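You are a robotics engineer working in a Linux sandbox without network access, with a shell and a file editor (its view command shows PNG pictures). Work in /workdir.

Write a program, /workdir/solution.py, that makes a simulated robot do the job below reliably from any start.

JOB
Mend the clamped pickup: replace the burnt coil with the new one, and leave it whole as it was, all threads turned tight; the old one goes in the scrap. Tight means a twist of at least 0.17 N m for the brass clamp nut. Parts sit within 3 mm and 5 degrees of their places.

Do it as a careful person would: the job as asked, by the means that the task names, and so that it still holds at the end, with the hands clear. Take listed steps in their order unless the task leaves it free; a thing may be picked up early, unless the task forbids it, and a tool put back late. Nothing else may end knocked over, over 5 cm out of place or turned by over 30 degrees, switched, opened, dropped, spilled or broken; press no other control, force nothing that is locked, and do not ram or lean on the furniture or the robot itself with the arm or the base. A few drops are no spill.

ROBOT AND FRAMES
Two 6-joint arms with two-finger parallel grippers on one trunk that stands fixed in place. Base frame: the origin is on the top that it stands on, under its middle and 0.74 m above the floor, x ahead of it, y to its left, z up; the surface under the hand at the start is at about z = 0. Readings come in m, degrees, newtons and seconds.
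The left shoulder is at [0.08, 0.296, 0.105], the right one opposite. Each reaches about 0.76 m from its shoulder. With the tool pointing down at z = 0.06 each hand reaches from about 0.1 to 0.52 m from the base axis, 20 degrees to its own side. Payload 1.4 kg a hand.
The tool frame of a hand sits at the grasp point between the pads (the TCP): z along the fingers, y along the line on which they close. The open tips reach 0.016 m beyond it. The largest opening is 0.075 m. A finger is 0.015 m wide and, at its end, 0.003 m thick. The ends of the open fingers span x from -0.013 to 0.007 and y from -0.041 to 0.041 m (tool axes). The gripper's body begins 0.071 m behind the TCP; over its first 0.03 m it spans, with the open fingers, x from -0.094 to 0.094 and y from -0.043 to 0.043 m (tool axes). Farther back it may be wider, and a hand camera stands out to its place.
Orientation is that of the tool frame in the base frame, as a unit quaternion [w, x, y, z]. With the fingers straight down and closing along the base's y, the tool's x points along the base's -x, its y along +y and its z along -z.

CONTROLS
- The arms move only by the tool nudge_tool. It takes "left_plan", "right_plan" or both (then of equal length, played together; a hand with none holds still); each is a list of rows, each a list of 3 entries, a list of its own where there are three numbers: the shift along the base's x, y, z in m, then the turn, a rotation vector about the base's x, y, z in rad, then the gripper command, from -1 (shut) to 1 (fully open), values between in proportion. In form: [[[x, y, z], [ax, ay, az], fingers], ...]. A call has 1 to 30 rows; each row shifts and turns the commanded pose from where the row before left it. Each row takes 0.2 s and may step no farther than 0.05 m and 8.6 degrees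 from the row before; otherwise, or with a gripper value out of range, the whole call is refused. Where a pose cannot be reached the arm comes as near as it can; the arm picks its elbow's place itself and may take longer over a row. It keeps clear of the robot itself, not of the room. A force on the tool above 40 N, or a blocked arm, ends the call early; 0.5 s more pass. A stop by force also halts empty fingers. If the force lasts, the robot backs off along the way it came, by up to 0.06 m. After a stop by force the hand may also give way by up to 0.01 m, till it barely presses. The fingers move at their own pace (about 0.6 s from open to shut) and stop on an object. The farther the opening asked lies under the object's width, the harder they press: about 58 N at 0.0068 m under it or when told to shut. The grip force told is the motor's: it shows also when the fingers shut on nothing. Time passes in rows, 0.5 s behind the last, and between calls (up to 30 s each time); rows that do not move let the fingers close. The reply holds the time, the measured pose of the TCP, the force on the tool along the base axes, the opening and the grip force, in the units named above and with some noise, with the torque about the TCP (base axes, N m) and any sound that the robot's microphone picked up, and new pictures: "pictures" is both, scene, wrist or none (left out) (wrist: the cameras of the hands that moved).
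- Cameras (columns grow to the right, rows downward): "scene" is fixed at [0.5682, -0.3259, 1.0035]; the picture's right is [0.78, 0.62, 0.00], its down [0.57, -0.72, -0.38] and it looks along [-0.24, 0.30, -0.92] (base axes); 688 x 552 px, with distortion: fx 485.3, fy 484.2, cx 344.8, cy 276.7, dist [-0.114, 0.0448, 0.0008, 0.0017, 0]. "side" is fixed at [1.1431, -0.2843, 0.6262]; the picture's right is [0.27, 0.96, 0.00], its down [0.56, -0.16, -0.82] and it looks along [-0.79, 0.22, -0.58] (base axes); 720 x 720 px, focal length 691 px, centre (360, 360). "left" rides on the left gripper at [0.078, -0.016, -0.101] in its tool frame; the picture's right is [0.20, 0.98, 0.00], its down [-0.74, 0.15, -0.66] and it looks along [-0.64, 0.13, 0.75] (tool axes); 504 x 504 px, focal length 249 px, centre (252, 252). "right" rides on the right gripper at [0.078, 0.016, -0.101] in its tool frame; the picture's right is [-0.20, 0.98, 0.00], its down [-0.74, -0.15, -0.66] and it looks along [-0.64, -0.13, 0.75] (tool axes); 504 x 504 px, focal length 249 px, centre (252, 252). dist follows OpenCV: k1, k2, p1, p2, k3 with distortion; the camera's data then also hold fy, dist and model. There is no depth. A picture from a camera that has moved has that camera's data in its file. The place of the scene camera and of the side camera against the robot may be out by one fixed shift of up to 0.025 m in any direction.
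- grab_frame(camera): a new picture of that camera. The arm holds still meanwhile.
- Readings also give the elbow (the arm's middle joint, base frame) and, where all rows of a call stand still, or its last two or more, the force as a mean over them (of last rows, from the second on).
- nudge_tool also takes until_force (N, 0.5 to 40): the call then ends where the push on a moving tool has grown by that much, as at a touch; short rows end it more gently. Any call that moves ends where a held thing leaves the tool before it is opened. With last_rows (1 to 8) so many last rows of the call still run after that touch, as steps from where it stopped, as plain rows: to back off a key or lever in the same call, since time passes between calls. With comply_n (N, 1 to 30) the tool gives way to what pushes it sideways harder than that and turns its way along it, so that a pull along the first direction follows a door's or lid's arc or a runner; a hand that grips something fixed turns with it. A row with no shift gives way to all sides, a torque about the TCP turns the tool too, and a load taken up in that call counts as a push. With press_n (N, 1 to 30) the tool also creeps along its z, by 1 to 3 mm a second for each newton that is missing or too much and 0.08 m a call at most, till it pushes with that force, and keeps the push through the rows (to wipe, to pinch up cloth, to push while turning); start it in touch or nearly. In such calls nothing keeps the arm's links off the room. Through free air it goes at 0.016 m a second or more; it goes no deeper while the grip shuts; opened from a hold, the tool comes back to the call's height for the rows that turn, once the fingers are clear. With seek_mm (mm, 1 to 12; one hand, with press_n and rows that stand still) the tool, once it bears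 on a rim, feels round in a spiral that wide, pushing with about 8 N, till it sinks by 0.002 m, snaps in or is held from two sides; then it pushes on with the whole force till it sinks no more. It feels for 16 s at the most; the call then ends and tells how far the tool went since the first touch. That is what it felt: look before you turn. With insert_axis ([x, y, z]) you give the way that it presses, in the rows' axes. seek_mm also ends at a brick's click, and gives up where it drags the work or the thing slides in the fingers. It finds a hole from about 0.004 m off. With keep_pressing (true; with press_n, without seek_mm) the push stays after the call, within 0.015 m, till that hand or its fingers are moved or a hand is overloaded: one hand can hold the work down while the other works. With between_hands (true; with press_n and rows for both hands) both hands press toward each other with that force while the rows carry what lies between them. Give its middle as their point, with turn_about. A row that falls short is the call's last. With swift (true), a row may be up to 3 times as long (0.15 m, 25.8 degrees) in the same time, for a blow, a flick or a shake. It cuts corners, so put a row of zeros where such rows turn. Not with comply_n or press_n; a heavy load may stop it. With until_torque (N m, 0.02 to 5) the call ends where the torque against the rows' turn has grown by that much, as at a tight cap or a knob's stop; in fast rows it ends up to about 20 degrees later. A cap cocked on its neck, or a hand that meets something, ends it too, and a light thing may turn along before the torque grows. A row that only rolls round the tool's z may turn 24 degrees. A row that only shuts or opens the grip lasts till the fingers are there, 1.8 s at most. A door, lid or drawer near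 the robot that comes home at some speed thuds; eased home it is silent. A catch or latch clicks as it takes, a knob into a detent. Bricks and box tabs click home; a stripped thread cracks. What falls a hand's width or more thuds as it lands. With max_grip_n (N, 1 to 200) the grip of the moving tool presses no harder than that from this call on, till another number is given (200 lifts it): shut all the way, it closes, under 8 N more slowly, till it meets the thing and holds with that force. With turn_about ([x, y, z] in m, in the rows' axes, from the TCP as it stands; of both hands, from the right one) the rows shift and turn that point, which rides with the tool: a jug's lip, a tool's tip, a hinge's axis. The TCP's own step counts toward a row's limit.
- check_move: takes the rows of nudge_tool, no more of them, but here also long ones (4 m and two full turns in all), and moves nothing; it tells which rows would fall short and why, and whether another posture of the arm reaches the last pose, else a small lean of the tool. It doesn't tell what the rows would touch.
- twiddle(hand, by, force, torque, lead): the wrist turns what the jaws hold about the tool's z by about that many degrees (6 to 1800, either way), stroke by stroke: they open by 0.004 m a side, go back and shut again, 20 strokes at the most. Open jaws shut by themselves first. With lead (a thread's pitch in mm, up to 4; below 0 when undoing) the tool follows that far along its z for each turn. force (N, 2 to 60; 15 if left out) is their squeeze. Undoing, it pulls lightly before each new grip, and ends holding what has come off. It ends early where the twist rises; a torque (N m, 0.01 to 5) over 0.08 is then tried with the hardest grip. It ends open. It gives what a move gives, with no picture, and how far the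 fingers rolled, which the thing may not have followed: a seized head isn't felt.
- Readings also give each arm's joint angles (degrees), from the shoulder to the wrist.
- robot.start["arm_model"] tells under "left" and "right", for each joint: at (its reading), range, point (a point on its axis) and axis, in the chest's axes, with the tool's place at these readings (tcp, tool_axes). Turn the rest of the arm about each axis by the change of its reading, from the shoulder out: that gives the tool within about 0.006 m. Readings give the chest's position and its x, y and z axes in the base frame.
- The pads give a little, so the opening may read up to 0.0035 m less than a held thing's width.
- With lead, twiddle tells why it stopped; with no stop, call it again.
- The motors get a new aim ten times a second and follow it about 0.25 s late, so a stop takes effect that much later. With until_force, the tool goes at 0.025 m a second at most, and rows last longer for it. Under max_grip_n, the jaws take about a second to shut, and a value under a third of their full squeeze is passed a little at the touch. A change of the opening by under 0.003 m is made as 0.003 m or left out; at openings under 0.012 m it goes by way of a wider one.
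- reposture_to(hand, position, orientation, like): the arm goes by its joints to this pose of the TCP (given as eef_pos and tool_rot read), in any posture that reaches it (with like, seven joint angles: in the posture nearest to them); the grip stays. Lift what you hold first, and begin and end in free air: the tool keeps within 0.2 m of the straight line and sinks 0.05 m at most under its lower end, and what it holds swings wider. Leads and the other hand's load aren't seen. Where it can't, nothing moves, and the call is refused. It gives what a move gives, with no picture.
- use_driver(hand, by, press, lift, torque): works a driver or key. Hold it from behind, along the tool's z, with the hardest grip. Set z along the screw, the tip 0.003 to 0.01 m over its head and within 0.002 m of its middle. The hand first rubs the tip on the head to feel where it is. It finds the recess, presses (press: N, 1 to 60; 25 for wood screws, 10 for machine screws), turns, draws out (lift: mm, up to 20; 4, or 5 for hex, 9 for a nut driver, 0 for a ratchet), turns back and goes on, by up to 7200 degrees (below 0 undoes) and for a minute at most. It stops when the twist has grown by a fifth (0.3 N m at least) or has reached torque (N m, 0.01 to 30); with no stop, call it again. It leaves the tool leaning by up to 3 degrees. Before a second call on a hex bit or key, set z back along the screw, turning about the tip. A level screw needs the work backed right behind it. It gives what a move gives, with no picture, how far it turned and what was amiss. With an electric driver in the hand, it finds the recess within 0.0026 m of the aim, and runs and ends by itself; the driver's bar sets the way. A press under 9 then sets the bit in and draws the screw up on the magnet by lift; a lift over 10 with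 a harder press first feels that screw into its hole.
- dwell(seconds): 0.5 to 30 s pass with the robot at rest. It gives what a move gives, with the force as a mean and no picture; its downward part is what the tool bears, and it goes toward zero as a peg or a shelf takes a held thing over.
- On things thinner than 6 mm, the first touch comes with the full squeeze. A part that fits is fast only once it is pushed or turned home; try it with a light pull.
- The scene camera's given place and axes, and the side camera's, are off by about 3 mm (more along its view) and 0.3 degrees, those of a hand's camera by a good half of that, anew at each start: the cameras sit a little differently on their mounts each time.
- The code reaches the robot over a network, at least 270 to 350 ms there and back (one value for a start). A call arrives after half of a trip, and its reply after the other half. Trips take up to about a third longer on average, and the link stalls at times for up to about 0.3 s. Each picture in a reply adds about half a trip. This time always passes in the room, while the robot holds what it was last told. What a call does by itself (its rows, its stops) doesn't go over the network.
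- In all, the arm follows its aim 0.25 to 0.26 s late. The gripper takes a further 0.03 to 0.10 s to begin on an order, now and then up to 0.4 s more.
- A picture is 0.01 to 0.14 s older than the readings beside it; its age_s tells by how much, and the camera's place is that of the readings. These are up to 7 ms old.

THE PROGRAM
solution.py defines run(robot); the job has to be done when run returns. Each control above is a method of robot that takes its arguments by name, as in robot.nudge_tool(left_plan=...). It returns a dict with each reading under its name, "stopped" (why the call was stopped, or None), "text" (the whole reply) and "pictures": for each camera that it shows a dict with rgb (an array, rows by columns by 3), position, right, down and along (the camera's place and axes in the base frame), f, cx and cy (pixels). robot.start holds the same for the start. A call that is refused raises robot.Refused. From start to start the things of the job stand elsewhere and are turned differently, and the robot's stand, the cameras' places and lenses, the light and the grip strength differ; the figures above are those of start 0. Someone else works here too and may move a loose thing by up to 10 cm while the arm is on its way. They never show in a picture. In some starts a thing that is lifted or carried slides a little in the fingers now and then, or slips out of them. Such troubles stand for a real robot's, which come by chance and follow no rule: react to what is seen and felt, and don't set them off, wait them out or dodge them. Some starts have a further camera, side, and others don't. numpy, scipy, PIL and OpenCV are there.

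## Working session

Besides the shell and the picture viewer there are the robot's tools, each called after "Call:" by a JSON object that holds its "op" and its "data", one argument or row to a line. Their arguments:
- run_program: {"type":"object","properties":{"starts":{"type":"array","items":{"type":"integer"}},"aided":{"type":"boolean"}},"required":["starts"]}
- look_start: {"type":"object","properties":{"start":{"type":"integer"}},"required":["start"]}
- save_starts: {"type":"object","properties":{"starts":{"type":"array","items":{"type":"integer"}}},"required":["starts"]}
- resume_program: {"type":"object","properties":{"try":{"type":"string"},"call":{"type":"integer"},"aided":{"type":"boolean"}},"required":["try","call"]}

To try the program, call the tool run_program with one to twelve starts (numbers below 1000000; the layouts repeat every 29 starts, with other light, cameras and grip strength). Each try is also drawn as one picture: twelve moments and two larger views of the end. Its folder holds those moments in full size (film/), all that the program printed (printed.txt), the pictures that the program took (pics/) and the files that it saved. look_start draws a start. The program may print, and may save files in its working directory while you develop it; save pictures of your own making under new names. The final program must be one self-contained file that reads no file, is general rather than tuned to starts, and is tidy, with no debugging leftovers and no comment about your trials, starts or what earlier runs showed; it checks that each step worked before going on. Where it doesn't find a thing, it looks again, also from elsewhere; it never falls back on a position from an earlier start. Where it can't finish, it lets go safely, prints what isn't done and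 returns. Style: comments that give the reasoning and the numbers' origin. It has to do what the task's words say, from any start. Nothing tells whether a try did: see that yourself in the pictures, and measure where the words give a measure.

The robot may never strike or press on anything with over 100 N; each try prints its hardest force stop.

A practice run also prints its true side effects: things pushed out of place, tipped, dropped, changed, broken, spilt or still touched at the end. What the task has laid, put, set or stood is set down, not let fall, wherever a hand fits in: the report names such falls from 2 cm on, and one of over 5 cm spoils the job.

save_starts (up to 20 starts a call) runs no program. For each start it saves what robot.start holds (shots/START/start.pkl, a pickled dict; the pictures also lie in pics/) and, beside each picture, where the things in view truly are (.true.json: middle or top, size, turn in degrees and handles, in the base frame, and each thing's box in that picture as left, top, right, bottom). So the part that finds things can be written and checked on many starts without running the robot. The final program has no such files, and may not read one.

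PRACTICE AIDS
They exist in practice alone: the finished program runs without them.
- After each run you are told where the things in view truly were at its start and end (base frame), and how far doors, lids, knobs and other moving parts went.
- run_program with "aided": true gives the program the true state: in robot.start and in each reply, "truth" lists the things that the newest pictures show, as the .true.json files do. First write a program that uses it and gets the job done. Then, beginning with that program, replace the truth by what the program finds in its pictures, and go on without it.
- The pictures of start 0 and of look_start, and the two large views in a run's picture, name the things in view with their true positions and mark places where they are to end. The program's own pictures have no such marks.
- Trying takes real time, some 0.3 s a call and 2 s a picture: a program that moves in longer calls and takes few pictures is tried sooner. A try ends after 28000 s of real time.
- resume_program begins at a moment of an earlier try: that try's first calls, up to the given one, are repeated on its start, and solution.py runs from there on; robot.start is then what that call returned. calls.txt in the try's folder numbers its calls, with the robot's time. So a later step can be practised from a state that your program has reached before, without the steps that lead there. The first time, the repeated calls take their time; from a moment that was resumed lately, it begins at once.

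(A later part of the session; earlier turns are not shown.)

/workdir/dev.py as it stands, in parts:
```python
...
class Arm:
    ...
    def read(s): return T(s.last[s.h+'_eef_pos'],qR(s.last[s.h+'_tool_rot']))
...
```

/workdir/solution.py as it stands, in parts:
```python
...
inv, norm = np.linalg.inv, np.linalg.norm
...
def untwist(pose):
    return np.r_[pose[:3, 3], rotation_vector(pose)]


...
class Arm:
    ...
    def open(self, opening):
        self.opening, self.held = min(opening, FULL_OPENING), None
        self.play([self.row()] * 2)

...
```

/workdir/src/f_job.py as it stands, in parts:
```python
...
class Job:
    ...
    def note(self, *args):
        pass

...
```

```bash
cd /workdir && sed -n 900,1320p solution.py
```

```text
            if thing.astray and jig and is_phantom(view, thing, pose, jig):
                match = 0
        return pose, match * self.is_possible(view, thing, pose)

    def see(self, arm, view, thing, near, without=None):
        """Place a thing in a hand picture; `near` says that it was seen from close by before."""
        if thing.astray:
            return self.see_fallen(arm, view, thing)
        # One picture tells depth and tilt poorly, so a calibrated arm is trusted for them.
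        last = levelled(thing.pose) if tilt_of(thing.pose) < 7 else thing.pose
        height, tilt = (2, 0.6) if arm.calibrated else (3, 3)
        if arm.calibrated and thing is self.jig:
            last[2, 3], height, tilt = 0, 0.6, 0.25
        pose, match = self.sighting(arm, view, thing, last, spread(2.5, height, tilt, 1.5), without)
        stayed = match > (LIKELY if near else (LIKELY + SURE) / 2) and norm(pose[:3, 3] - last[:3, 3]) < 0.006
        if match < (SURE if stayed else CLEAR):
            floor = last[2, 3] * (last[2, 3] > 0.015 and thing in self.parts)
            guesses = [guess for guess, merit in patches(view, thing, last[:2, 3] - 0.2, last[:2, 3] + 0.2, 3, floor)
                       if merit > 0.4 and self.is_possible(view, thing, guess)]
            doubt = {self.jig: spread(12, height if arm.calibrated else 6, tilt, 5),
                     self.tray: spread(15, 12, 3, 5)}.get(thing, spread(12, 5, 8, 0.1 if thing.round else 5))
            for guess in [last] + guesses:
                if match < SURE or (match < CLEAR and norm(guess[:3, 3] - pose[:3, 3]) < 0.05):
                    other, better = self.sighting(arm, view, thing, turned_like(guess, last), doubt, without)
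                    if better > max(match + 0.1, SURE):
                        pose, match, stayed = other, better, False
        if match < SURE and not stayed:
            return False
        self.relocate(thing, levelled(pose) if thing is self.tray else pose)
        return True

    def see_fallen(self, arm, view, part):
        """Place a part that may lie any way up, on the bench or on the jig, flat or leaning."""
        last, found = part.pose, [(0, part.shape, part.pose)]
        for floors in ((), (0.003, 0.022, 0.04, 0.055)):
            for shape in part.shapes:
                part.lie(shape)
                guesses = [] if floors else [last]
                for floor in floors:
                    guesses += [turned_like(guess, last) for guess, merit
                                in patches(view, part, last[:2, 3] - 0.2, last[:2, 3] + 0.2, 5, floor)
                                if merit > 0.25 and self.is_possible(view, part, guess)
                                and (floor < BOARD_TOP or self.jig.lies_under(guess, 0.02))][:2]
                for guess in guesses:
                    doubt = spread(6, 5, 8, 0.1 if part.round else 5) * [1, 1, 1, 2.5 if floors else 1, 1, 1]
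                    pose, match = self.sighting(arm, view, part, guess, doubt)
                    found.append((match - tilt_of(pose) / 400, shape, pose))  # lying flat is likelier
            match, shape, pose = max(found, key=lambda entry: entry[0])
            if match > 0.9:
                break
        part.lie(shape)
        if match > SURE:
            part.pose = pose
        return match > SURE

    def relocate(self, thing, pose):
        thing.pose = pose
        if thing is self.jig:
            for part, place in self.fitted.items():
                part.pose = pose @ place

    def see_jig(self, view, without=None):
        if not self.see(self.arm, view, self.jig, True, without):
            self.jig.pose = None
            raise Mishap("the jig is not where it was")
        if self.bar in self.fitted:  # the nuts drag the bar about, so the jig's own edges tell best where its studs are
            others = [Placed(part.shape[0], part.pose) for part in (*self.fitted, self.arm.held) if part]
            standing = level(*self.jig.pose[:2, 3], 0, yaw_of(self.jig.pose))
            pose, match = fit(view, JIG, self.jig.pose, standing, spread(2.5, 0.6, 0.25, 1.5), others)
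            if match > SURE:
                self.relocate(self.jig, pose)

    def see_held(self, arm, view):
        """The pads fix a held thing sideways; along them it may have slid or tipped.

        Edges behind it can draw a fit aside, so only a clearly better one replaces the last.
        """
        thing = arm.held
        pose = last = arm.pose @ arm.grasp
        match = max(fit(view, thing.shape, last, last, spread(0.001, 0.001, 0.001, 0.001), reaches=(2,))[1], LIKELY - 0.1)
        doubt = np.r_[0.003, 0.001, 0.003, np.radians([1.5, 3 if thing.round else 5, 1.5])]
        for widening in (1, np.array([3, 1, 2, 1, 3, 1])):
            other, better = locate(view, thing.shape, last, doubt * widening)
            if better > match + 0.1:
                pose, match = other, better
            if match > SURE:
                break
        thing.pose, arm.grasp = pose, inv(arm.pose) @ pose

    def see_fitted(self, view, part):
        """Measure how a part sits on the jig; returns its pose in the jig's frame, or None if it is not there."""
        self.see_jig(view, without=part)
        others = placed(self.jig_shape(without=part)[len(JIG):], self.jig.pose)
        doubt = spread(0.4, 2.5, 0.4, 0.1) if part.round else spread(1.5, 2.5, 1.5, 1.5)
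        pose, match = locate(view, part.shape, part.pose, doubt, others)
        if match < LIKELY:
            return None
        place = inv(self.jig.pose) @ pose
        # A nut is free only along its stud; the other parts lie flat and have some play sideways.
        self.fitted[part] = (level(*part.seat[:2, 3], np.clip(place[2, 3] - part.seat[2, 3], 0, THREAD_LENGTH) + part.seat[2, 3])
                             if part.round else level(*place[:2, 3], part.seat[2, 3], yaw_of(place)))
        return place

    # ------------------------------------------------------------ choosing poses and places

    def headroom(self, points, without):
        """Height of points over the bench and over all that lies on it."""
        blocks = placed(self.jig_shape(without), self.jig.pose) if self.jig.pose is not None else []
        for thing in (self.tray, *self.parts):
            if thing.pose is not None and thing is not without and thing not in self.fitted:
                blocks += placed(thing.shape[:1], thing.pose)
        bench = min(0, without.pose[2, 3])  # the arm's errors can make it seem a little lower
        return np.min([points[..., 2] - bench] + [block.headroom(points) for block in blocks], axis=0)

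    def choose(self, arm, goals, costs, check=True, onward=()):
        """Index of the cheapest tool pose that the arm can come down on and go `onward` from, or None.

        A wrist rolled far round and an arm stretched far out add to the cost.
        """
        goals = np.array(goals)
        angles, reached = arm.solve(goals)
        costs = costs + (angles[:, 5] / 120) ** 4 + (np.maximum(0, 45 - angles[:, 2]) / 8) ** 2
        costs[~reached] = np.inf
        for _ in range(20):
            index = costs.argmin()
            if costs[index] == np.inf:
                break
            above = arm.drawn_in([lifted(goals[index], max(0, TRAVEL - goals[index][2, 3]))])
            poses = [*above, goals[index], *(goals[index] @ step for step in onward)]
            if arm.solve(above, 0)[1].all() and (not check or arm.is_clear(*poses)):
                return index
            # Poses within 3 cm and 25 degrees of a blocked one are likely to be blocked too.
            change = inv(goals[index]) @ goals
            costs += 3 * ((norm(change[:, :3, 3], axis=1) < 0.03) & (norm(rotation_vector(change), axis=1) < 0.44))
            costs[index] = np.inf
        return None

    def best_grip(self, arm, thing, check=True):
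        """The tool's pose in the thing's frame for taking it, or None; far things need a slanted hand."""
        gaps = [0.003 if thing in self.fitted else 0.002] * (not thing.sideways) + [0.4 * thing.height] * thing.astray
        options = grid(gaps, np.arange(0, 360, 30 if thing.round else 180), steps(40, 10), steps(12, 6)).reshape(-1, 4)
        grips = [grip_pose(gap + 0.01 * np.sin(np.radians(abs(pitch))) + 0.025 * np.sin(np.radians(abs(lean))), yaw, pitch, lean)
                 for gap, yaw, pitch, lean in options]
        goals = [thing.pose @ grip for grip in grips]
        points = hand_points(thing.width + PLAY)
        room = self.headroom(np.array([moved(goal, points[points[:, 2] < 0.01]) for goal in goals]), thing).min(axis=1)
        costs = abs(options - [0, 0, min(thing.slant, 10), 0]) @ [100, 0, 1 / 20, 1 / 4] + 500 * np.maximum(0, 0.006 - room)
        if thing.grip is not None:  # the grip it came off with puts it back the same way round
            costs = costs + np.array([norm(rotation_vector(inv(thing.grip) @ grip)) for grip in grips]) / 3
        index = self.choose(arm, goals, costs, check=check)
        return None if index is None else grips[index]

    def free_places(self, thing, near, yaw, beyond=0.0):
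        """Level poses on bare mat or bare board with room for the fingers, nearest first.

        Those with so much more room `beyond` both ends of the thing come before all others.
        """
        cell = 0.005
        points = grid(np.arange(0, 0.65, cell), np.arange(-0.6, 0.6, cell), 0)[:, :, 0]
        fresh = self.fixed_view("scene")
        views = self.bench_views + [fresh]
        votes = [np.nansum([view.share(colour, points + UP * height) for view in views], axis=0)
                 for colour, height in ((mat, 0), (board, BOARD_TOP))]
        surfaces = [(votes[0] > 0) & (votes[1] == 0), (votes[1] > 0) & (votes[0] == 0)]
        # What is neither and wider than any thing of the job may be tall: the leaflet, an arm's base.
        wide = cv2.getStructuringElement(cv2.MORPH_ELLIPSE, (23, 23))
        tall = cv2.morphologyEx(np.uint8(votes[0] + votes[1] == 0), cv2.MORPH_OPEN, wide)
        away = cv2.distanceTransform(1 - tall, cv2.DIST_L2, 5) * cell > 0.1
        away &= points[..., 0] > ELBOW_ROOM
        for arm in self.arms:
            away &= norm(points[..., :2] - arm.pivots[0, :2], axis=2) > ELBOW_ROOM
        used = np.zeros(points.shape[:2], bool)
        for colour in (orange, red_plastic):
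            used |= cv2.erode(np.uint8(fresh.share(colour, points + UP * 0.015) == 1), np.ones((3, 3))) > 0
        for other in (self.jig, self.tray, *self.parts):
            if other is not thing and other.pose is not None:
                margin = 0.02 if other is self.jig else 0.008
                local = abs(moved(inv(other.pose), points))
                used |= (local[..., 0] < other.length / 2 + margin) & (local[..., 1] < other.width / 2 + margin)
        places, width = [], max(thing.width, thing.height)
        for surface, height in zip(surfaces, (0, BOARD_TOP)):
            solid = cv2.morphologyEx(np.uint8(surface), cv2.MORPH_CLOSE, np.ones((2, 2)))
            room = cv2.distanceTransform(solid * ~used, cv2.DIST_L2, 5) * cell
            for turn in steps(0 if thing.round else 90, 22.5):
                heading = level(yaw=yaw + turn)[:2, 0]
                fits, roomy = (np.min([np.roll(room, np.rint(along * heading / cell).astype(int), axis=(0, 1))
                                       for along in np.linspace(-reach, reach, 9)], axis=0) > width / 2 + 0.015
                               for reach in (thing.length - width) / 2 + np.array([0, beyond]))
                fits &= away & (room > width / 2 + 0.022)
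                for (x, y, _), is_roomy in zip(points[::3, ::3][fits[::3, ::3]], roomy[::3, ::3][fits[::3, ::3]]):
                    places.append((np.hypot(x - near[0], y - near[1]) + abs(turn) / 2000 - is_roomy, x, y, height, yaw + turn))
        return [level(*place[1:]) for place in sorted(places)]

    # ------------------------------------------------------------ taking and setting down

    def make_way(self, arm):
        """Send the other arm back to where it stood at the start, which is known to be clear."""
        other = self.other(arm)
        if other.held:
            self.park(other, other)
        self.send_home(other)

    def send_home(self, arm):
        if abs(arm.angles - arm.home).max() > 5:
            arm.travel(arm.forward(arm.home[None] + arm.offsets)[0][0], TRAVEL + 0.02)

    def lose(self, part):
        self.fitted.pop(part, None)
        part.pose, part.astray = None, True

    def clasp(self, arm, thing):
        """Shut the fingers on a thing, with looks on the way down."""
        self.make_way(arm)
        on_jig, near, drags = thing in self.fitted, False, 0
        for _ in range(15):
            grip = self.best_grip(arm, thing, check=not near)
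            if grip is None:
                raise Mishap(f"the {arm.side} hand cannot get at the {thing.name}")
            thing.grip, goal = grip, thing.pose @ grip
            arm.opening = thing.width + PLAY
            near = near and norm(rotation_vector(inv(arm.pose) @ goal)) < 0.6
            room = self.headroom(moved(goal, hand_points(arm.opening)), thing).min()
            if near and room < -0.003 and thing.astray and arm.calibrated and drags < 3:
                self.drag_clear(arm, thing)
                near, drags = False, drags + 1
            elif near:
                arm.settle(lifted(goal, max(thing.height, -room) + 0.006), 0.002)
            else:
                arm.travel(*arm.drawn_in([lifted(goal, 0.05 - min(room, 0))]), TRAVEL)
            view, before, shape = arm.look(), thing.pose, thing.shape
            if on_jig:
                self.see_jig(view)
            elif not self.see(arm, view, thing, near):
                thing.pose = None
                raise Mishap(f"the {thing.name} is not where it was")
            change = untwist(inv(before) @ thing.pose)
            if near and norm(change[:3]) < 0.006 and thing.shape is shape:
                break
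            near = norm(change[:3]) < 0.035 and abs(change[5]) < 0.3 and thing.shape is shape
        else:
            raise Mishap(f"the {thing.name} does not hold still in the pictures")
        arm.settle(thing.pose @ grip, 0.0012)
        if abs(arm.shut(GRIP) + 0.001 - thing.width) > 0.004:
            self.lose(thing)
            raise Mishap(f"the fingers missed the {thing.name}")

    def drag_clear(self, arm, part):
        """Press the shut fingertips on a part that lies against another thing, and draw it to where there is room."""
        needed = moved(levelled(part.pose), grid(steps(part.length / 2, 0.004), steps(part.width / 2 + 0.02, 0.004), 0.002))
        shift = max((0.03 * level(yaw=yaw)[:3, 0] for yaw in range(0, 360, 15)),
                    key=lambda shift: np.mean(self.headroom(np.array([needed + shift / 2, needed + shift]), part) > 0))
        touch = frame(moved(part.pose, UP * part.height)) @ grip_pose(0, yaw_of(arm.pose @ DOWN))
        arm.opening = 0.0
        arm.move(lifted(touch, 0.03))
        arm.settle(lifted(touch, 0.005), 0.002)
        rows, _ = arm.rows_to([frame(shift) @ arm.pose], arm.read_pose, 0.003)
        arm.play([arm.row()] * 6 + rows, press_n=4)
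        arm.move(lifted(arm.pose, 0.05))
        arm.open(part.width + PLAY)
        part.pose = frame(shift) @ part.pose

    def take(self, arm, thing):
        self.clasp(arm, thing)
        arm.held, arm.grasp, thing.astray = thing, inv(thing.grip), False
        self.lift(arm)

    def lift(self, arm):
        """Draw the held thing straight up, slowly for as long as it is on the pins or studs."""
        thing, start = arm.held, arm.pose
        place = self.fitted.pop(thing, None)
        stuck = arm.move(lifted(start, thing.entry + 0.004), stride=0.005, bound=True)
        view = arm.look()
        self.see_held(arm, view)
        if place is not None:
            standing = self.jig.pose
            if stuck or not self.see(arm, view, self.jig, near=True) or tilt_of(self.jig.pose) > 2:
                arm.move(start, stride=0.005)  # the jig may have come along: set it back
                arm.open(thing.width + PLAY)
                self.jig.pose, self.fitted[thing] = standing, place
                raise Mishap(f"the {thing.name} did not come off")

    def touch_down(self, arm, goal, snag=0.0, force=6):
        """Lower the tool onto `goal`, or till it bears there or `snag` over it.

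        The joints' friction can feign a touch, so a stop anywhere else is passed with more force.
        """
        for more in (0, 3, 6):
            arm.move(lifted(goal, -0.003), stride=0.003, until_force=force + more)
            left = arm.pose[2, 3] - goal[2, 3]
            if left < 0.003 or abs(left - snag) < 0.002:
                break

    def let_go(self, arm, rise=0.04):
        thing = arm.held
        thing.pose = arm.pose @ arm.grasp
        arm.open(thing.width + PLAY)
        back = arm.pose @ level(z=-rise / 2)
        arm.move(back, lifted(back, rise / 2), stride=0.015)

    def pick_place(self, arm, taker, tools):
        """A free place close by for the held thing, and if it can be, where the `taker` reaches it with an upright hand.

        The arm has to have room for the tool poses, which are given in the place's frame.
        """
        thing, shoulder = arm.held, taker.pivots[0, :2]
        away = (arm.pose @ arm.grasp)[:2, 3] - shoulder
        near = shoulder + away * min(1, EASY_REACH / norm(away))
        places = self.free_places(thing, near, yaw_of(thing.pose), 0.1 * (len(tools) > 1))[:1800]
        if thing.round:
            places = [turned(place, yaw) for place in places[:300] for yaw in (0, -60, 60)]
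        index = None
        if places:
            places, points = np.array(places), hand_points(thing.width + PLAY)
            handy = [taker.solve(places @ grip_pose(0.002, yaw), 12)[1] for yaw in (0, 180)]
            costs = np.arange(len(places)) / 100 + 100 * ~(handy[0] | handy[1])
            for goals in (places @ tool for tool in tools):
                room = self.headroom(np.array([moved(goal, points[points[:, 2] < -0.02]) for goal in goals]), thing).min(axis=1)
                costs += np.where(arm.solve(goals)[1], 50 * (room < 0.004), np.inf)
            index = self.choose(arm, places @ tools[0], costs, onward=[inv(tools[0]) @ tool for tool in tools[1:]])
        if index is None:
            raise Mishap(f"there is no room for the {thing.name}")
        return places[index]

    def park(self, arm, taker, later=()):
        """Set the held thing down, where the hand has room for the `later` poses too.

        One that is held on its side is leaned well past its balance, so that it comes to lie flat.
        """
        thing, lie = arm.held, np.eye(4)
        if thing.sideways:
            lie = frame((0, thing.height / 2, 0), rotation([np.radians(50), 0, 0])) @ level(y=thing.width / 2)
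        place = self.pick_place(arm, taker, [lie @ inv(arm.grasp), *later])
        arm.travel(lifted(place, 0.025) @ lie @ inv(arm.grasp), TRAVEL)
        self.see_held(arm, arm.look())
        self.touch_down(arm, place @ lie @ inv(arm.grasp))
        self.let_go(arm, 0.07 if thing.sideways else 0.04)
        if thing.sideways:
            thing.lie(thing.shapes[0])
            thing.pose, thing.astray = place, True
        elif not self.see(arm, arm.look(), thing, near=True):
            thing.pose = None

    def turn_over(self, arm):
        """Right the held, overturned cover by two quarter turns, standing it on its end in between.

        Close over the bench, the gripper's body allows a slant of 40 degrees.
        """
        cover, yaw = arm.held, 180 * (arm.grasp[0, 0] > 0)
        flat, tall = cover.height / 2, cover.length / 2
        turns = [((flat, -40), (tall, 50)), ((tall, -50), (flat, 40))]
        self.park(arm, arm, [grip_pose(height, yaw, pitch) for turn in turns for height, pitch in turn])
        if cover.pose is None:
            raise Mishap("the cover is not where it was put")
        place, pitch = levelled(cover.pose), 0

        def swing(height, start, end):
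            if arm.move(*(place @ grip_pose(height, yaw, angle) for angle in np.linspace(start, end, 13))):
                raise Mishap("the hand was stopped while turning the cover")

        self.lose(cover)  # however this ends, it has to be looked at afresh
        for (start, first), (end, last) in turns:
            swing(tall, pitch, first)
            arm.settle(place @ grip_pose(start, yaw, first), 0.001)
            if abs(arm.shut(GRIP) - cover.width) > 0.004:
                raise Mishap("the fingers missed the cover")
            swing(tall + 0.015, first, last)
            arm.settle(place @ grip_pose(end + 0.008, yaw, last), 0.001)
            self.touch_down(arm, place @ grip_pose(end, yaw, last))
            arm.open(cover.width + PLAY)
            pitch = last
        arm.move(lifted(arm.pose, 0.05))
        cover.lie(COVER)
        cover.pose = place

    def gets_at(self, arm, thing):
        if self.best_grip(arm, thing, check=False) is None:
            return False
        self.make_way(arm)
        return self.best_grip(arm, thing) is not None

    def fetch(self, arm, thing):
        """Get a loose thing upright into an upright hand. One that lies far off or the wrong way up takes several grips."""
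        for _ in range(6):
            if thing.pose is None:
                self.find(thing)
            # The other arm helps only where the thing lies nearer to it and cannot be taken upright.
            grip = self.best_grip(arm, thing, check=False)
            first = arm if grip is not None and is_square(grip) else self.nearer_arm(thing)
            helper = next((one for one in (first, self.other(first)) if self.gets_at(one, thing)), None)
            if helper is None:
                break
            self.take(helper, thing)
            if helper is arm and thing.upright and is_square(thing.grip):
                return
            if helper is arm and thing.shape is OVERTURNED_COVER:
                self.turn_over(arm)
            else:
                self.park(helper, arm)
        thing.pose = None
        raise Mishap(f"the {thing.name} is out of reach")

    # ------------------------------------------------------------ the jig

    def overlook(self, roll=0):
        """A picture of the whole jig from the working hand, with the wrist rolled about so far."""
        goals = [self.jig.pose @ grip_pose(0.11, yaw) for yaw in range(0, 360, 30)]
        index = self.choose(self.arm, goals, abs(self.arm.solve(goals)[0][:, 5] - roll) / 30)
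        if index is None:
            raise Mishap("the jig is out of reach")
        self.make_way(self.arm)
        self.arm.travel(goals[index], TRAVEL)
        return self.arm.look()

    def survey(self):
        """Find the jig, and learn the nearer arm's errors from pictures of it in the poses it will work in."""
        if self.surveyed:
            return
        if self.jig.pose is None:
            self.find(self.jig)
        from_afar = self.jig.pose
        arm = self.arm = self.nearer_arm(self.jig)
```

```bash
cd /workdir && sed -n 1320,1731p solution.py
```

```text
        arm = self.arm = self.nearer_arm(self.jig)
        arm.calibrated = False
        for near in (False, True):
            view = self.overlook()
            if not self.see(arm, view, self.jig, near):
                self.jig.pose = None
                raise Mishap("the jig is not where it seemed to be")
            sightings = [(arm.read_pose, arm.angles, inv(arm.pose) @ self.jig.pose)]
            self.jig.pose = arm.calibrate(sightings)
        pictures = [(view, sightings[0])]
        for nut in self.nuts:
            low, high = self.roll_range(nut)
            for yaw in (low, (low + high) / 2, high):
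                arm.travel(self.over_nut(nut, yaw, 0.022), 0.09)
                view = arm.look()
                if self.see(arm, view, self.jig, near=False):
                    sightings.append((arm.read_pose, arm.angles, inv(arm.pose) @ self.jig.pose))
                    pictures.append((view, sightings[-1]))
                    self.jig.pose = arm.calibrate(sightings)
        if len(sightings) < 3:
            raise Mishap("the jig shows too poorly")
        self.surveyed = arm.calibrated = True
        for view, (read_pose, angles, _) in pictures:
            view.pose = arm.corrected(read_pose, angles, arm.offsets) @ arm.mount
        self.bench_views = [view for view, _ in pictures]
        self.relocate(self.jig, self.jig.pose)
        shift = self.jig.pose[:3, 3] - from_afar[:3, 3]
        if norm(shift) < 0.035:
            self.scene_shift += shift

    def over_nut(self, nut, yaw, rise):
        """The tool's pose for holding a nut that is `rise` over its seat."""
        return frame(moved(self.jig.pose, nut.seat[:3, 3])) @ lifted(nut_grip(nut, yaw), rise)

    def free_headings(self, nut, place):
        """The widest run of tool headings over a nut that the arm's joints, base and mast allow."""
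        arm = self.arm
        away = (place - arm.pivots[0]) * [1, 1, 0]
        yaws = np.degrees(np.arctan2(away[1], away[0])) + steps(110, 10)
        nearer = frame(-0.005 * (away / norm(away) + UP))  # the command may have to lead the hand by so much
        goals = np.array([nearer @ self.over_nut(nut, yaw, 0) for yaw in yaws])
        good = arm.solve(goals, 10)[1]
        if good.any() and not arm.is_clear(*goals[good]):
            blocked = [reached and not arm.is_clear(goal) for goal, reached in zip(goals, good)]
            good &= np.convolve(blocked, np.ones(3), "same") == 0  # stay a step off where it is blocked
        runs = [run for run in np.split(np.arange(len(yaws)), np.flatnonzero(np.diff(good)) + 1) if good[run[0]]]
        return yaws[max(runs, key=len, default=[])]

    def roll_range(self, nut):
        """The first and last heading of a stroke. Close to the arm's base, a hand that leans outward rolls farther."""
        place = moved(self.jig.pose, nut.seat[:3, 3])
        if nut not in self.roll_ranges or norm(place - self.roll_ranges[nut][0]) > 0.004:
            runs = {}
            for nut.slant in (0, 10, 15, 20):
                runs[nut.slant] = self.free_headings(nut, place)
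                if len(runs[nut.slant]) > 8:
                    break
            nut.slant, yaws = max(runs.items(), key=lambda entry: len(entry[1]))
            if len(yaws) < 3:
                raise Mishap("there is no room to turn a nut")
            self.roll_ranges[nut] = place, yaws[0], yaws[-1]
        return self.roll_ranges[nut][1:]

    def rise_of(self, nut):
        return self.fitted[nut][2, 3] - nut.seat[2, 3]

    def sweep(self, nut, start, end, lead=0.0, step=8.0, **options):
        """Roll about the nut's axis, following its thread if `lead` is given; returns whether it was cut short."""
        yaws = np.linspace(start, end, 2 + int(abs(end - start) / step))
        rise = self.rise_of(nut)
        return self.arm.move(*(self.over_nut(nut, yaw, rise + lead * (yaw - start) / 360) for yaw in yaws[1:]), **options)

    def straddle(self, nut, end):
        """Bring the open fingers down beside a nut at one end of the roll range, which is returned."""
        arm = self.arm
        self.make_way(arm)
        arm.opening = nut.width + PLAY
        for _ in range(4):
            before, yaws = self.jig.pose, self.roll_range(nut)
            arm.travel(self.over_nut(nut, yaws[end], 0.025), 0.09)
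            self.see_fitted(arm.look(), nut)
            if abs(moved(self.jig.pose, nut.seat[:3, 3]) - moved(before, nut.seat[:3, 3])).max() < 0.008:
                arm.settle(self.over_nut(nut, yaws[end], self.rise_of(nut)), 0.002)
                return yaws
        raise Mishap("the jig does not hold still in the pictures")

    def grip_nut(self, nut, yaw, force):
        self.arm.settle(self.over_nut(nut, yaw, self.rise_of(nut)), 0.001)
        if abs(self.arm.shut(force) - 0.023) > 0.003:  # 22.3 mm over its flats, 24 mm over its corners
            raise Mishap("the fingers missed the nut")

    def unscrew(self, nut):
        """Turn a nut left till it is free, and hold it.

        The turns are counted, with one to spare. Pictures give its rise only to within about
        2 mm, but they tell if the fingers have been slipping.
        """
        turns, free = self.turns, THREAD_LENGTH / PITCH
        turns[nut] = min(turns[nut], free - 0.5)
        low, high = self.straddle(nut, 0)
        for _ in range(100):
            self.see_fitted(self.arm.look(), nut)
            turns[nut] = min(turns[nut], self.rise_of(nut) / PITCH + 4)
            self.grip_nut(nut, low, GRIP if turns[nut] > 1 else FULL_GRIP)
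            if turns[nut] >= free + 1:
                self.arm.held, self.arm.grasp = nut, inv(nut_grip(nut))
                return
            if self.sweep(nut, low, high, PITCH * (turns[nut] < free - 0.5), bound=True):
                raise Mishap("the nut does not turn")
            turns[nut] += (high - low) / 360
            self.arm.open(nut.width + PLAY)
            if self.sweep(nut, high, low):
                raise Mishap("the hand was stopped over the nut")
        raise Mishap("the nut does not come off")

    def run_down(self, nut):
        """Turn a nut right till it is about a turn short of the bar; pressed at one end alone, the bar would tip."""
        turns, jams = self.turns, 0
        low, high = self.straddle(nut, 1)
        for _ in range(100):
            self.see_fitted(self.arm.look(), nut)
            # The thread may catch late, and then the picture knows better than the count.
            turns[nut] = max(turns[nut], self.rise_of(nut) / PITCH - 1)
            if turns[nut] < 1.1:
                return
            end = max(low, high - 360 * (turns[nut] - 1))
            self.grip_nut(nut, high, GRIP)
            if self.sweep(nut, high, end, PITCH, bound=True, until_torque=0.2):
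                end, jams = self.heading(low), jams + 1
                if turns[nut] < 2.5:
                    turns[nut] = 1
            turns[nut] -= (high - end) / 360
            self.arm.open(nut.width + PLAY)
            if self.sweep(nut, end, high):
                raise Mishap("the hand was stopped over the nut")
            if jams > 4:
                break
        self.take_off(nut)  # a nut that binds is started afresh, not forced
        raise Mishap("the nut does not run down its thread")

    def heading(self, low):
        return low + (yaw_of(self.arm.pose @ DOWN) - low + 45) % 360 - 45

    def draw_up(self, nut):
        """Give a nut up to a third of a turn; returns whether it got tight."""
        low, high = self.straddle(nut, 1)
        low = max(low, high - 112)
        self.grip_nut(nut, high, FULL_GRIP)
        tight = False
        # The robot's stop on torque lets go of the twist, so the rest is wound up step by step and read.
        if self.sweep(nut, high, low, PITCH, 4, bound=True, until_torque=0.15):
            for yaw in np.arange(self.heading(low), low, -3):
                self.sweep(nut, yaw, yaw - 3, bound=True)
                tight = self.arm.reading("wrist_torque")[2] > TIGHT - 0.05 and self.twist() > TIGHT
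                if tight:
                    break
        self.arm.open(nut.width + PLAY)
        self.arm.move(lifted(self.arm.pose, 0.025))
        return tight

    def tighten(self):
        """Draw the nuts up in turn, till one after the other has been found tight."""
        found_tight = 0
        for visit in range(50):
            found_tight = found_tight + 1 if self.draw_up(self.nuts[visit % 2]) else 0
            if found_tight == 3:
                break
        if found_tight < 3 or max(map(self.rise_of, self.nuts)) > 4 * PITCH:
            raise Mishap("the nuts are not tight on the bar")

    def twist(self):
        """The torque against a right-hand turn, as the mean of a few noisy readings."""
        torques = []
        for _ in range(3):
            self.arm.play([self.arm.row()])
            torques.append(self.arm.reading("wrist_torque")[2])
        return np.mean(torques)

    def take_off(self, part):
        if part not in self.fitted:  # it was dropped, and has only to be out of the way
            if part.pose is None:
                self.find(part)
            if not self.jig.lies_under(part.pose, 0.02):
                return
            self.fetch(self.arm, part)
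        elif part.round:
            self.unscrew(part)
            self.lift(self.arm)
        else:
            self.take(self.arm, part)
        self.park(self.arm, self.arm)

    def line_up(self, part, seat, height, within):
        """Hold the part `height` over its seat, judged by pictures that show both it and the jig."""
        arm = self.arm
        for _ in range(6):
            arm.settle(self.jig.pose @ lifted(seat, height) @ inv(arm.grasp), within / 2)
            error = self.misplacement(part, seat)
            if np.hypot(*error[:2]) + abs(error[5]) * (part.length - part.width) / 2 < within:
                break

    def misplacement(self, part, seat):
        view = self.arm.look()
        self.see_held(self.arm, view)
        self.see_jig(view)
        error = untwist(inv(self.jig.pose @ seat) @ part.pose)
        return error

    def bring_over(self, part):
        """Carry the held part over its place on the jig, and return that place."""
        arm = self.arm
        yaws = range(0, 360, 15) if part.round else (0, 180)
        seats = [turned(lifted(part.seat, THREAD_LENGTH * part.round), yaw) for yaw in yaws]
        for _ in range(4):
            goals = [self.jig.pose @ lifted(seat, STUD_TOP + 0.012 - seat[2, 3]) @ inv(arm.grasp) for seat in seats]
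            if part.round:  # with the jig lying across the picture, all of it shows
                low, high = self.roll_range(part)
                costs = [abs((inv(self.jig.pose) @ goal)[0, 0]) + 2 * ((yaw_of(goal @ DOWN) - low) % 360 > high - low)
                         for goal in goals]
            else:
                costs = np.multiply(yaws, part is not self.coil)
            index = self.choose(arm, goals, costs)
            if index is None:
                raise Mishap(f"the {part.name} cannot be held over the jig")
            arm.travel(goals[index], TRAVEL)
            if norm(self.misplacement(part, seats[index])[:2]) < 0.01:
                return seats[index]
        raise Mishap("the jig does not hold still in the pictures")

    def slip_on(self, part, seat):
        """Lower the held part onto its seat. After a miss, aim a little to each side in turn."""
        arm = self.arm
        entry = part.entry - THREAD_LENGTH * part.round
        aims = 0.0008 * np.array([(0, 0), (0, 0), (1, 0), (-1, 0), (0, 1), (0, -1), (2, 0), (-2, 0), (0, 0)])
        for misses, aim in enumerate(aims):
            self.line_up(part, seat @ level(*aim), entry + 0.0045, 0.001 if part is self.cover else 0.0006)
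            height = (inv(self.jig.pose @ seat) @ part.pose)[2, 3]
            self.touch_down(arm, lifted(arm.pose, -height), entry, 6 + misses / 2)
            height = self.misplacement(part, seat)[2]
            if height < 0.003:
                return
            arm.move(lifted(arm.pose, entry + 0.0045 - height), stride=0.005)
        raise Mishap(f"the {part.name} does not go on")

    def sits(self, part):
        """Whether a picture shows the part on its seat; a nut may be anywhere on its thread."""
        place = self.see_fitted(self.arm.look(), part)
        if place is None:
            return False
        x, y, z = place[:3, 3] - part.seat[:3, 3]
        askew = 0 if part.round else max(abs(wrapped(yaw_of(place), 180)), tilt_of(place))
        return np.hypot(x, y) < 0.0027 and z < 0.0027 + THREAD_LENGTH * part.round and askew < 4

    def put_on(self, part):
        if part not in self.fitted:
            self.fetch(self.arm, part)
            seat = self.bring_over(part)
            self.slip_on(part, seat)
            self.let_go(self.arm, 0.02)
            self.fitted[part] = seat
            if part.round:
                self.turns[part] = THREAD_LENGTH / PITCH
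            if not self.sits(part):
                self.lose(part)
                raise Mishap(f"the {part.name} does not sit right")
        if part.round:
            self.run_down(part)

    # ------------------------------------------------------------ the scrap tray

    def into_tray(self, arm, tray):
        """The tool pose that holds the burnt coil lowest in a tray at that pose.

        A far tray is reached only with the hand slanted outward, over the near rim.
        """
        away = tray[:2, 3] - arm.pivots[0, :2]
        bearing = np.degrees(np.arctan2(away[1], away[0])) - yaw_of(tray)
        hand, inside = hand_points(self.burnt.width + PLAY), TRAY[0].size / 2 - 0.003
        shifts = grid(steps(0.05, 0.006), steps(0.03, 0.006), 0).reshape(-1, 1, 3)
        goals, costs = [], []
        for slant, roll in grid(np.arange(0, 81, 10), steps(120, 15)).reshape(-1, 2):
            tool = frame(axes=Rotation.from_euler("ZYZ", [bearing, -slant, roll], degrees=True).as_matrix()) @ DOWN
            tool = frame(-(tool @ arm.grasp)[:3, 3]) @ tool
            coil, points = moved(tool @ arm.grasp, self.burnt.corners()) + shifts, moved(tool, hand) + shifts
            spare = (inside - abs(coil[..., :2])).min(axis=(1, 2))
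            beneath = np.where((inside - abs(points[..., :2])).min(axis=2) > 0.008, TRAY_FLOOR, TRAY_RIM + 0.003)
            heights = np.maximum(TRAY_FLOOR - coil[..., 2].min(), (beneath - points[..., 2]).max(axis=1))
            for index in np.flatnonzero(spare > 0.003):
                goals.append(tray @ frame(shifts[index, 0] + UP * heights[index]) @ tool)
                costs.append(heights[index] / 0.01 + slant / 40 + 0.015 / spare[index])
        index = self.choose(arm, goals, np.array(costs))
        if index is None:
            self.tray.pose = None
            raise Mishap("the scrap tray is out of reach")
        return goals[index]

    def scrap(self):
        """Lay the burnt coil in the tray, and see that it is there."""
        coil, tray = self.burnt, self.tray
        if tray.pose is None:
            self.find(tray)
        if coil.pose is None:
            self.find(coil)
        if tray.lies_under(coil.pose, -coil.width / 2):
            return
        arm = self.nearer_arm(tray)
        self.fetch(arm, coil)
        for look in range(5):
            # The fixed cameras may put the tray beyond reach, so the first look is from 4 cm nearer.
            away = np.r_[tray.pose[:2, 3] - arm.pivots[0, :2], 0]
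            before = tray.pose if look else frame(-0.04 * away / norm(away)) @ tray.pose
            goal = self.into_tray(arm, before)
            arm.travel(*arm.drawn_in([lifted(goal, 0.04 if look else 0.07)]), TRAVEL)
            view = arm.look()
            self.see_held(arm, view)
            if not self.see(arm, view, tray, near=look > 0):
                tray.pose = None
                raise Mishap("the scrap tray is not where it was")
            if look and norm(tray.pose[:3, 3] - before[:3, 3]) < 0.008:
                break
        goal = tray.pose @ inv(before) @ goal
        above, goal = arm.drawn_in([lifted(goal, 0.025), goal])
        arm.settle(above, 0.002)
        self.touch_down(arm, goal, force=9)  # friction shows more in a long arm
        self.let_go(arm, 0.07)
        view = arm.look()
        self.see(arm, view, tray, near=True)
        floor = moved(tray.pose, grid(steps(0.066, 0.003), steps(0.046, 0.003), 0.012).reshape(-1, 3))
        area = np.nansum(view.share(scorched, floor)) * 0.003 ** 2
        if area < 0.3 * coil.length * coil.width:
            coil.pose = None
            raise Mishap("the burnt coil is not in the scrap tray")

    # ------------------------------------------------------------ the whole job

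    def clear_hands(self):
        """Let go of what is not being carried, and rise straight up."""
        for arm in self.arms:
            if not arm.held and arm.opening == 0:
                arm.open(max(arm.reading("gripper_width"), NUT[0].size[0]) + PLAY)
            pose = arm.pose
            if pose[2, 3] < TRAVEL - 0.01:
                arm.move(*arm.drawn_in([lifted(pose, TRAVEL - pose[2, 3])]), stride=0.01)

    def trace(self, part):
        """Look on and around the jig for a part that went astray. Even on its seat it counts as loose."""
        for roll in (0, -90, 90):  # the fingers hide a part of each picture
            view = self.overlook(roll)
            self.see_jig(view)
            part.pose = self.jig.pose @ lifted(part.seat, THREAD_LENGTH * (part in self.nuts))
            if self.see_fallen(self.arm, view, part):
                return
            part.pose = None

    def recover(self):
        """After a mishap: get the hands free and empty, and make sure of the jig and of what was dropped."""
        self.clear_hands()
        self.roll_ranges.clear()
        if self.jig.pose is None:
            self.surveyed = False
            self.find(self.jig)
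        for arm in self.arms:
            if arm.held:
                self.park(arm, arm)
        self.survey()
        for part in self.parts:
            if part.astray and part.pose is None:
                self.trace(part)

    def attempt(self, step, *parts):
        for earlier in range(TRIES):
            try:
                if earlier:
                    self.recover()
                return step(*parts)
            except (Mishap, self.robot.Refused) as mishap:
                if earlier == TRIES - 1:
                    raise
                print(f"Trying again: {mishap}.")

    def steps(self):
        return [("finding the jig", self.survey),
                *((f"taking off the {part.name}", self.take_off, part) for part in (*self.nuts, self.bar, self.cover, self.burnt)),
                *((f"fitting the {part.name}", self.put_on, part) for part in (self.coil, self.cover, self.bar, *self.nuts)),
                ("tightening the nuts", self.tighten), ("scrapping the burnt coil", self.scrap)]

    def withdraw(self):
        """Empty the hands gently and take them back to where they started."""
        for arm in self.arms:
            with suppress(Mishap, self.robot.Refused):
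                self.clear_hands()
                if arm.held:
                    self.park(arm, arm)
            with suppress(Mishap, self.robot.Refused):
                if arm.held:  # there is no better place for it than straight below
                    self.touch_down(arm, lifted(arm.pose, -(arm.pose @ arm.grasp)[2, 3]))
                    self.let_go(arm)
                self.send_home(arm)


def run(robot):
    job = Job(robot)
    steps = job.steps()
    try:
        while steps:
            job.attempt(*steps[0][1:])
            steps.pop(0)
        print("The pickup is mended, and the burnt coil is in the scrap.")
    except Exception as trouble:  # whatever it was, the hands must not stay where they are
        print(f"Stopped: {trouble}. Not done: {', '.join(step[0] for step in steps)}.")
    job.withdraw()
```

```bash
cd /workdir && grep -n -A8 "def misplacement" src/f_job.py; cat build.py; cat > unused.py <<'EOF'
import ast,sys,collections
src=open('solution.py').read()
t=ast.parse(src)
defs=collections.Counter(); uses=collections.Counter()
for n in ast.walk(t):
    if isinstance(n,(ast.FunctionDef,ast.ClassDef)): defs[n.name]+=1
    elif isinstance(n,ast.Name):
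        (uses if isinstance(n.ctx,ast.Load) else defs)[n.id]+=1
    elif isinstance(n,ast.Attribute):
        (uses if isinstance(n.ctx,ast.Load) else defs)[n.attr]+=1
    elif isinstance(n,ast.arg): defs[n.arg]+=1
print('never used:',[d for d in defs if not uses[d]])
# per function unused locals/args
for f in ast.walk(t):
    if isinstance(f,ast.FunctionDef):
        st=set();ld=set()
        for n in ast.walk(f):
            if isinstance(n,ast.Name): (ld if isinstance(n.ctx,ast.Load) else st).add(n.id)
            elif isinstance(n,ast.arg): st.add(n.arg)
        u=st-ld-{'_','self'}
        if u: print(f.name,u)
import builtins
names=set(defs)|set(dir(builtins))|{'re','suppress','cached_property','cv2','np','least_squares','Rotation','mishap','trouble'}
print('undefined:',{n.id for n in ast.walk(t) if isinstance(n,ast.Name) and n.id not in names})
EOF
python3 unused.py
```

```text
777:    def misplacement(self, part, seat):
778-        view = self.arm.look()
779-        self.see_held(self.arm, view)
780-        self.see_jig(view)
781-        error = untwist(inv(self.jig.pose @ seat) @ part.pose)
782-        self.note("error", error)
783-        return error
784-
785-    def bring_over(self, part):
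import glob,re
text=''.join(open(f).read() for f in sorted(glob.glob('/workdir/src/[a-z]_*.py')))
text=re.sub(r'    def note\(self, \*args\):\n        pass\n\n','',text)
text=re.sub(r'^ *self\.note\(.*\n','',text,flags=re.M)
assert 'note(' not in text
text=re.sub(r'\n{4,}','\n\n\n',text)
compile(text,'solution.py','exec')
open('/workdir/solution.py','w').write(text)
print(len(text.split('\n')),'lines; longest',max(map(len,text.split('\n'))))
never used: ['__init__', '_']
blue_paint {'light'}
brass {'light'}
red_plastic {'light'}
outline {'eye'}
hides {'eye', 'margin'}
undefined: set()
```

```bash
cd /workdir && python3 - <<'EOF'
p='src/f_job.py'
s=open(p).read()
s=s.replace('''        error = untwist(inv(self.jig.pose @ seat) @ part.pose)
        self.note("error", error)
        return error
''','''        self.note("error", untwist(inv(self.jig.pose @ seat) @ part.pose))
        return untwist(inv(self.jig.pose @ seat) @ part.pose)
''')
open(p,'w').write(s)
EOF
python3 build.py && cp solution.py sol_035.py
```

```text
1730 lines; longest 131
```

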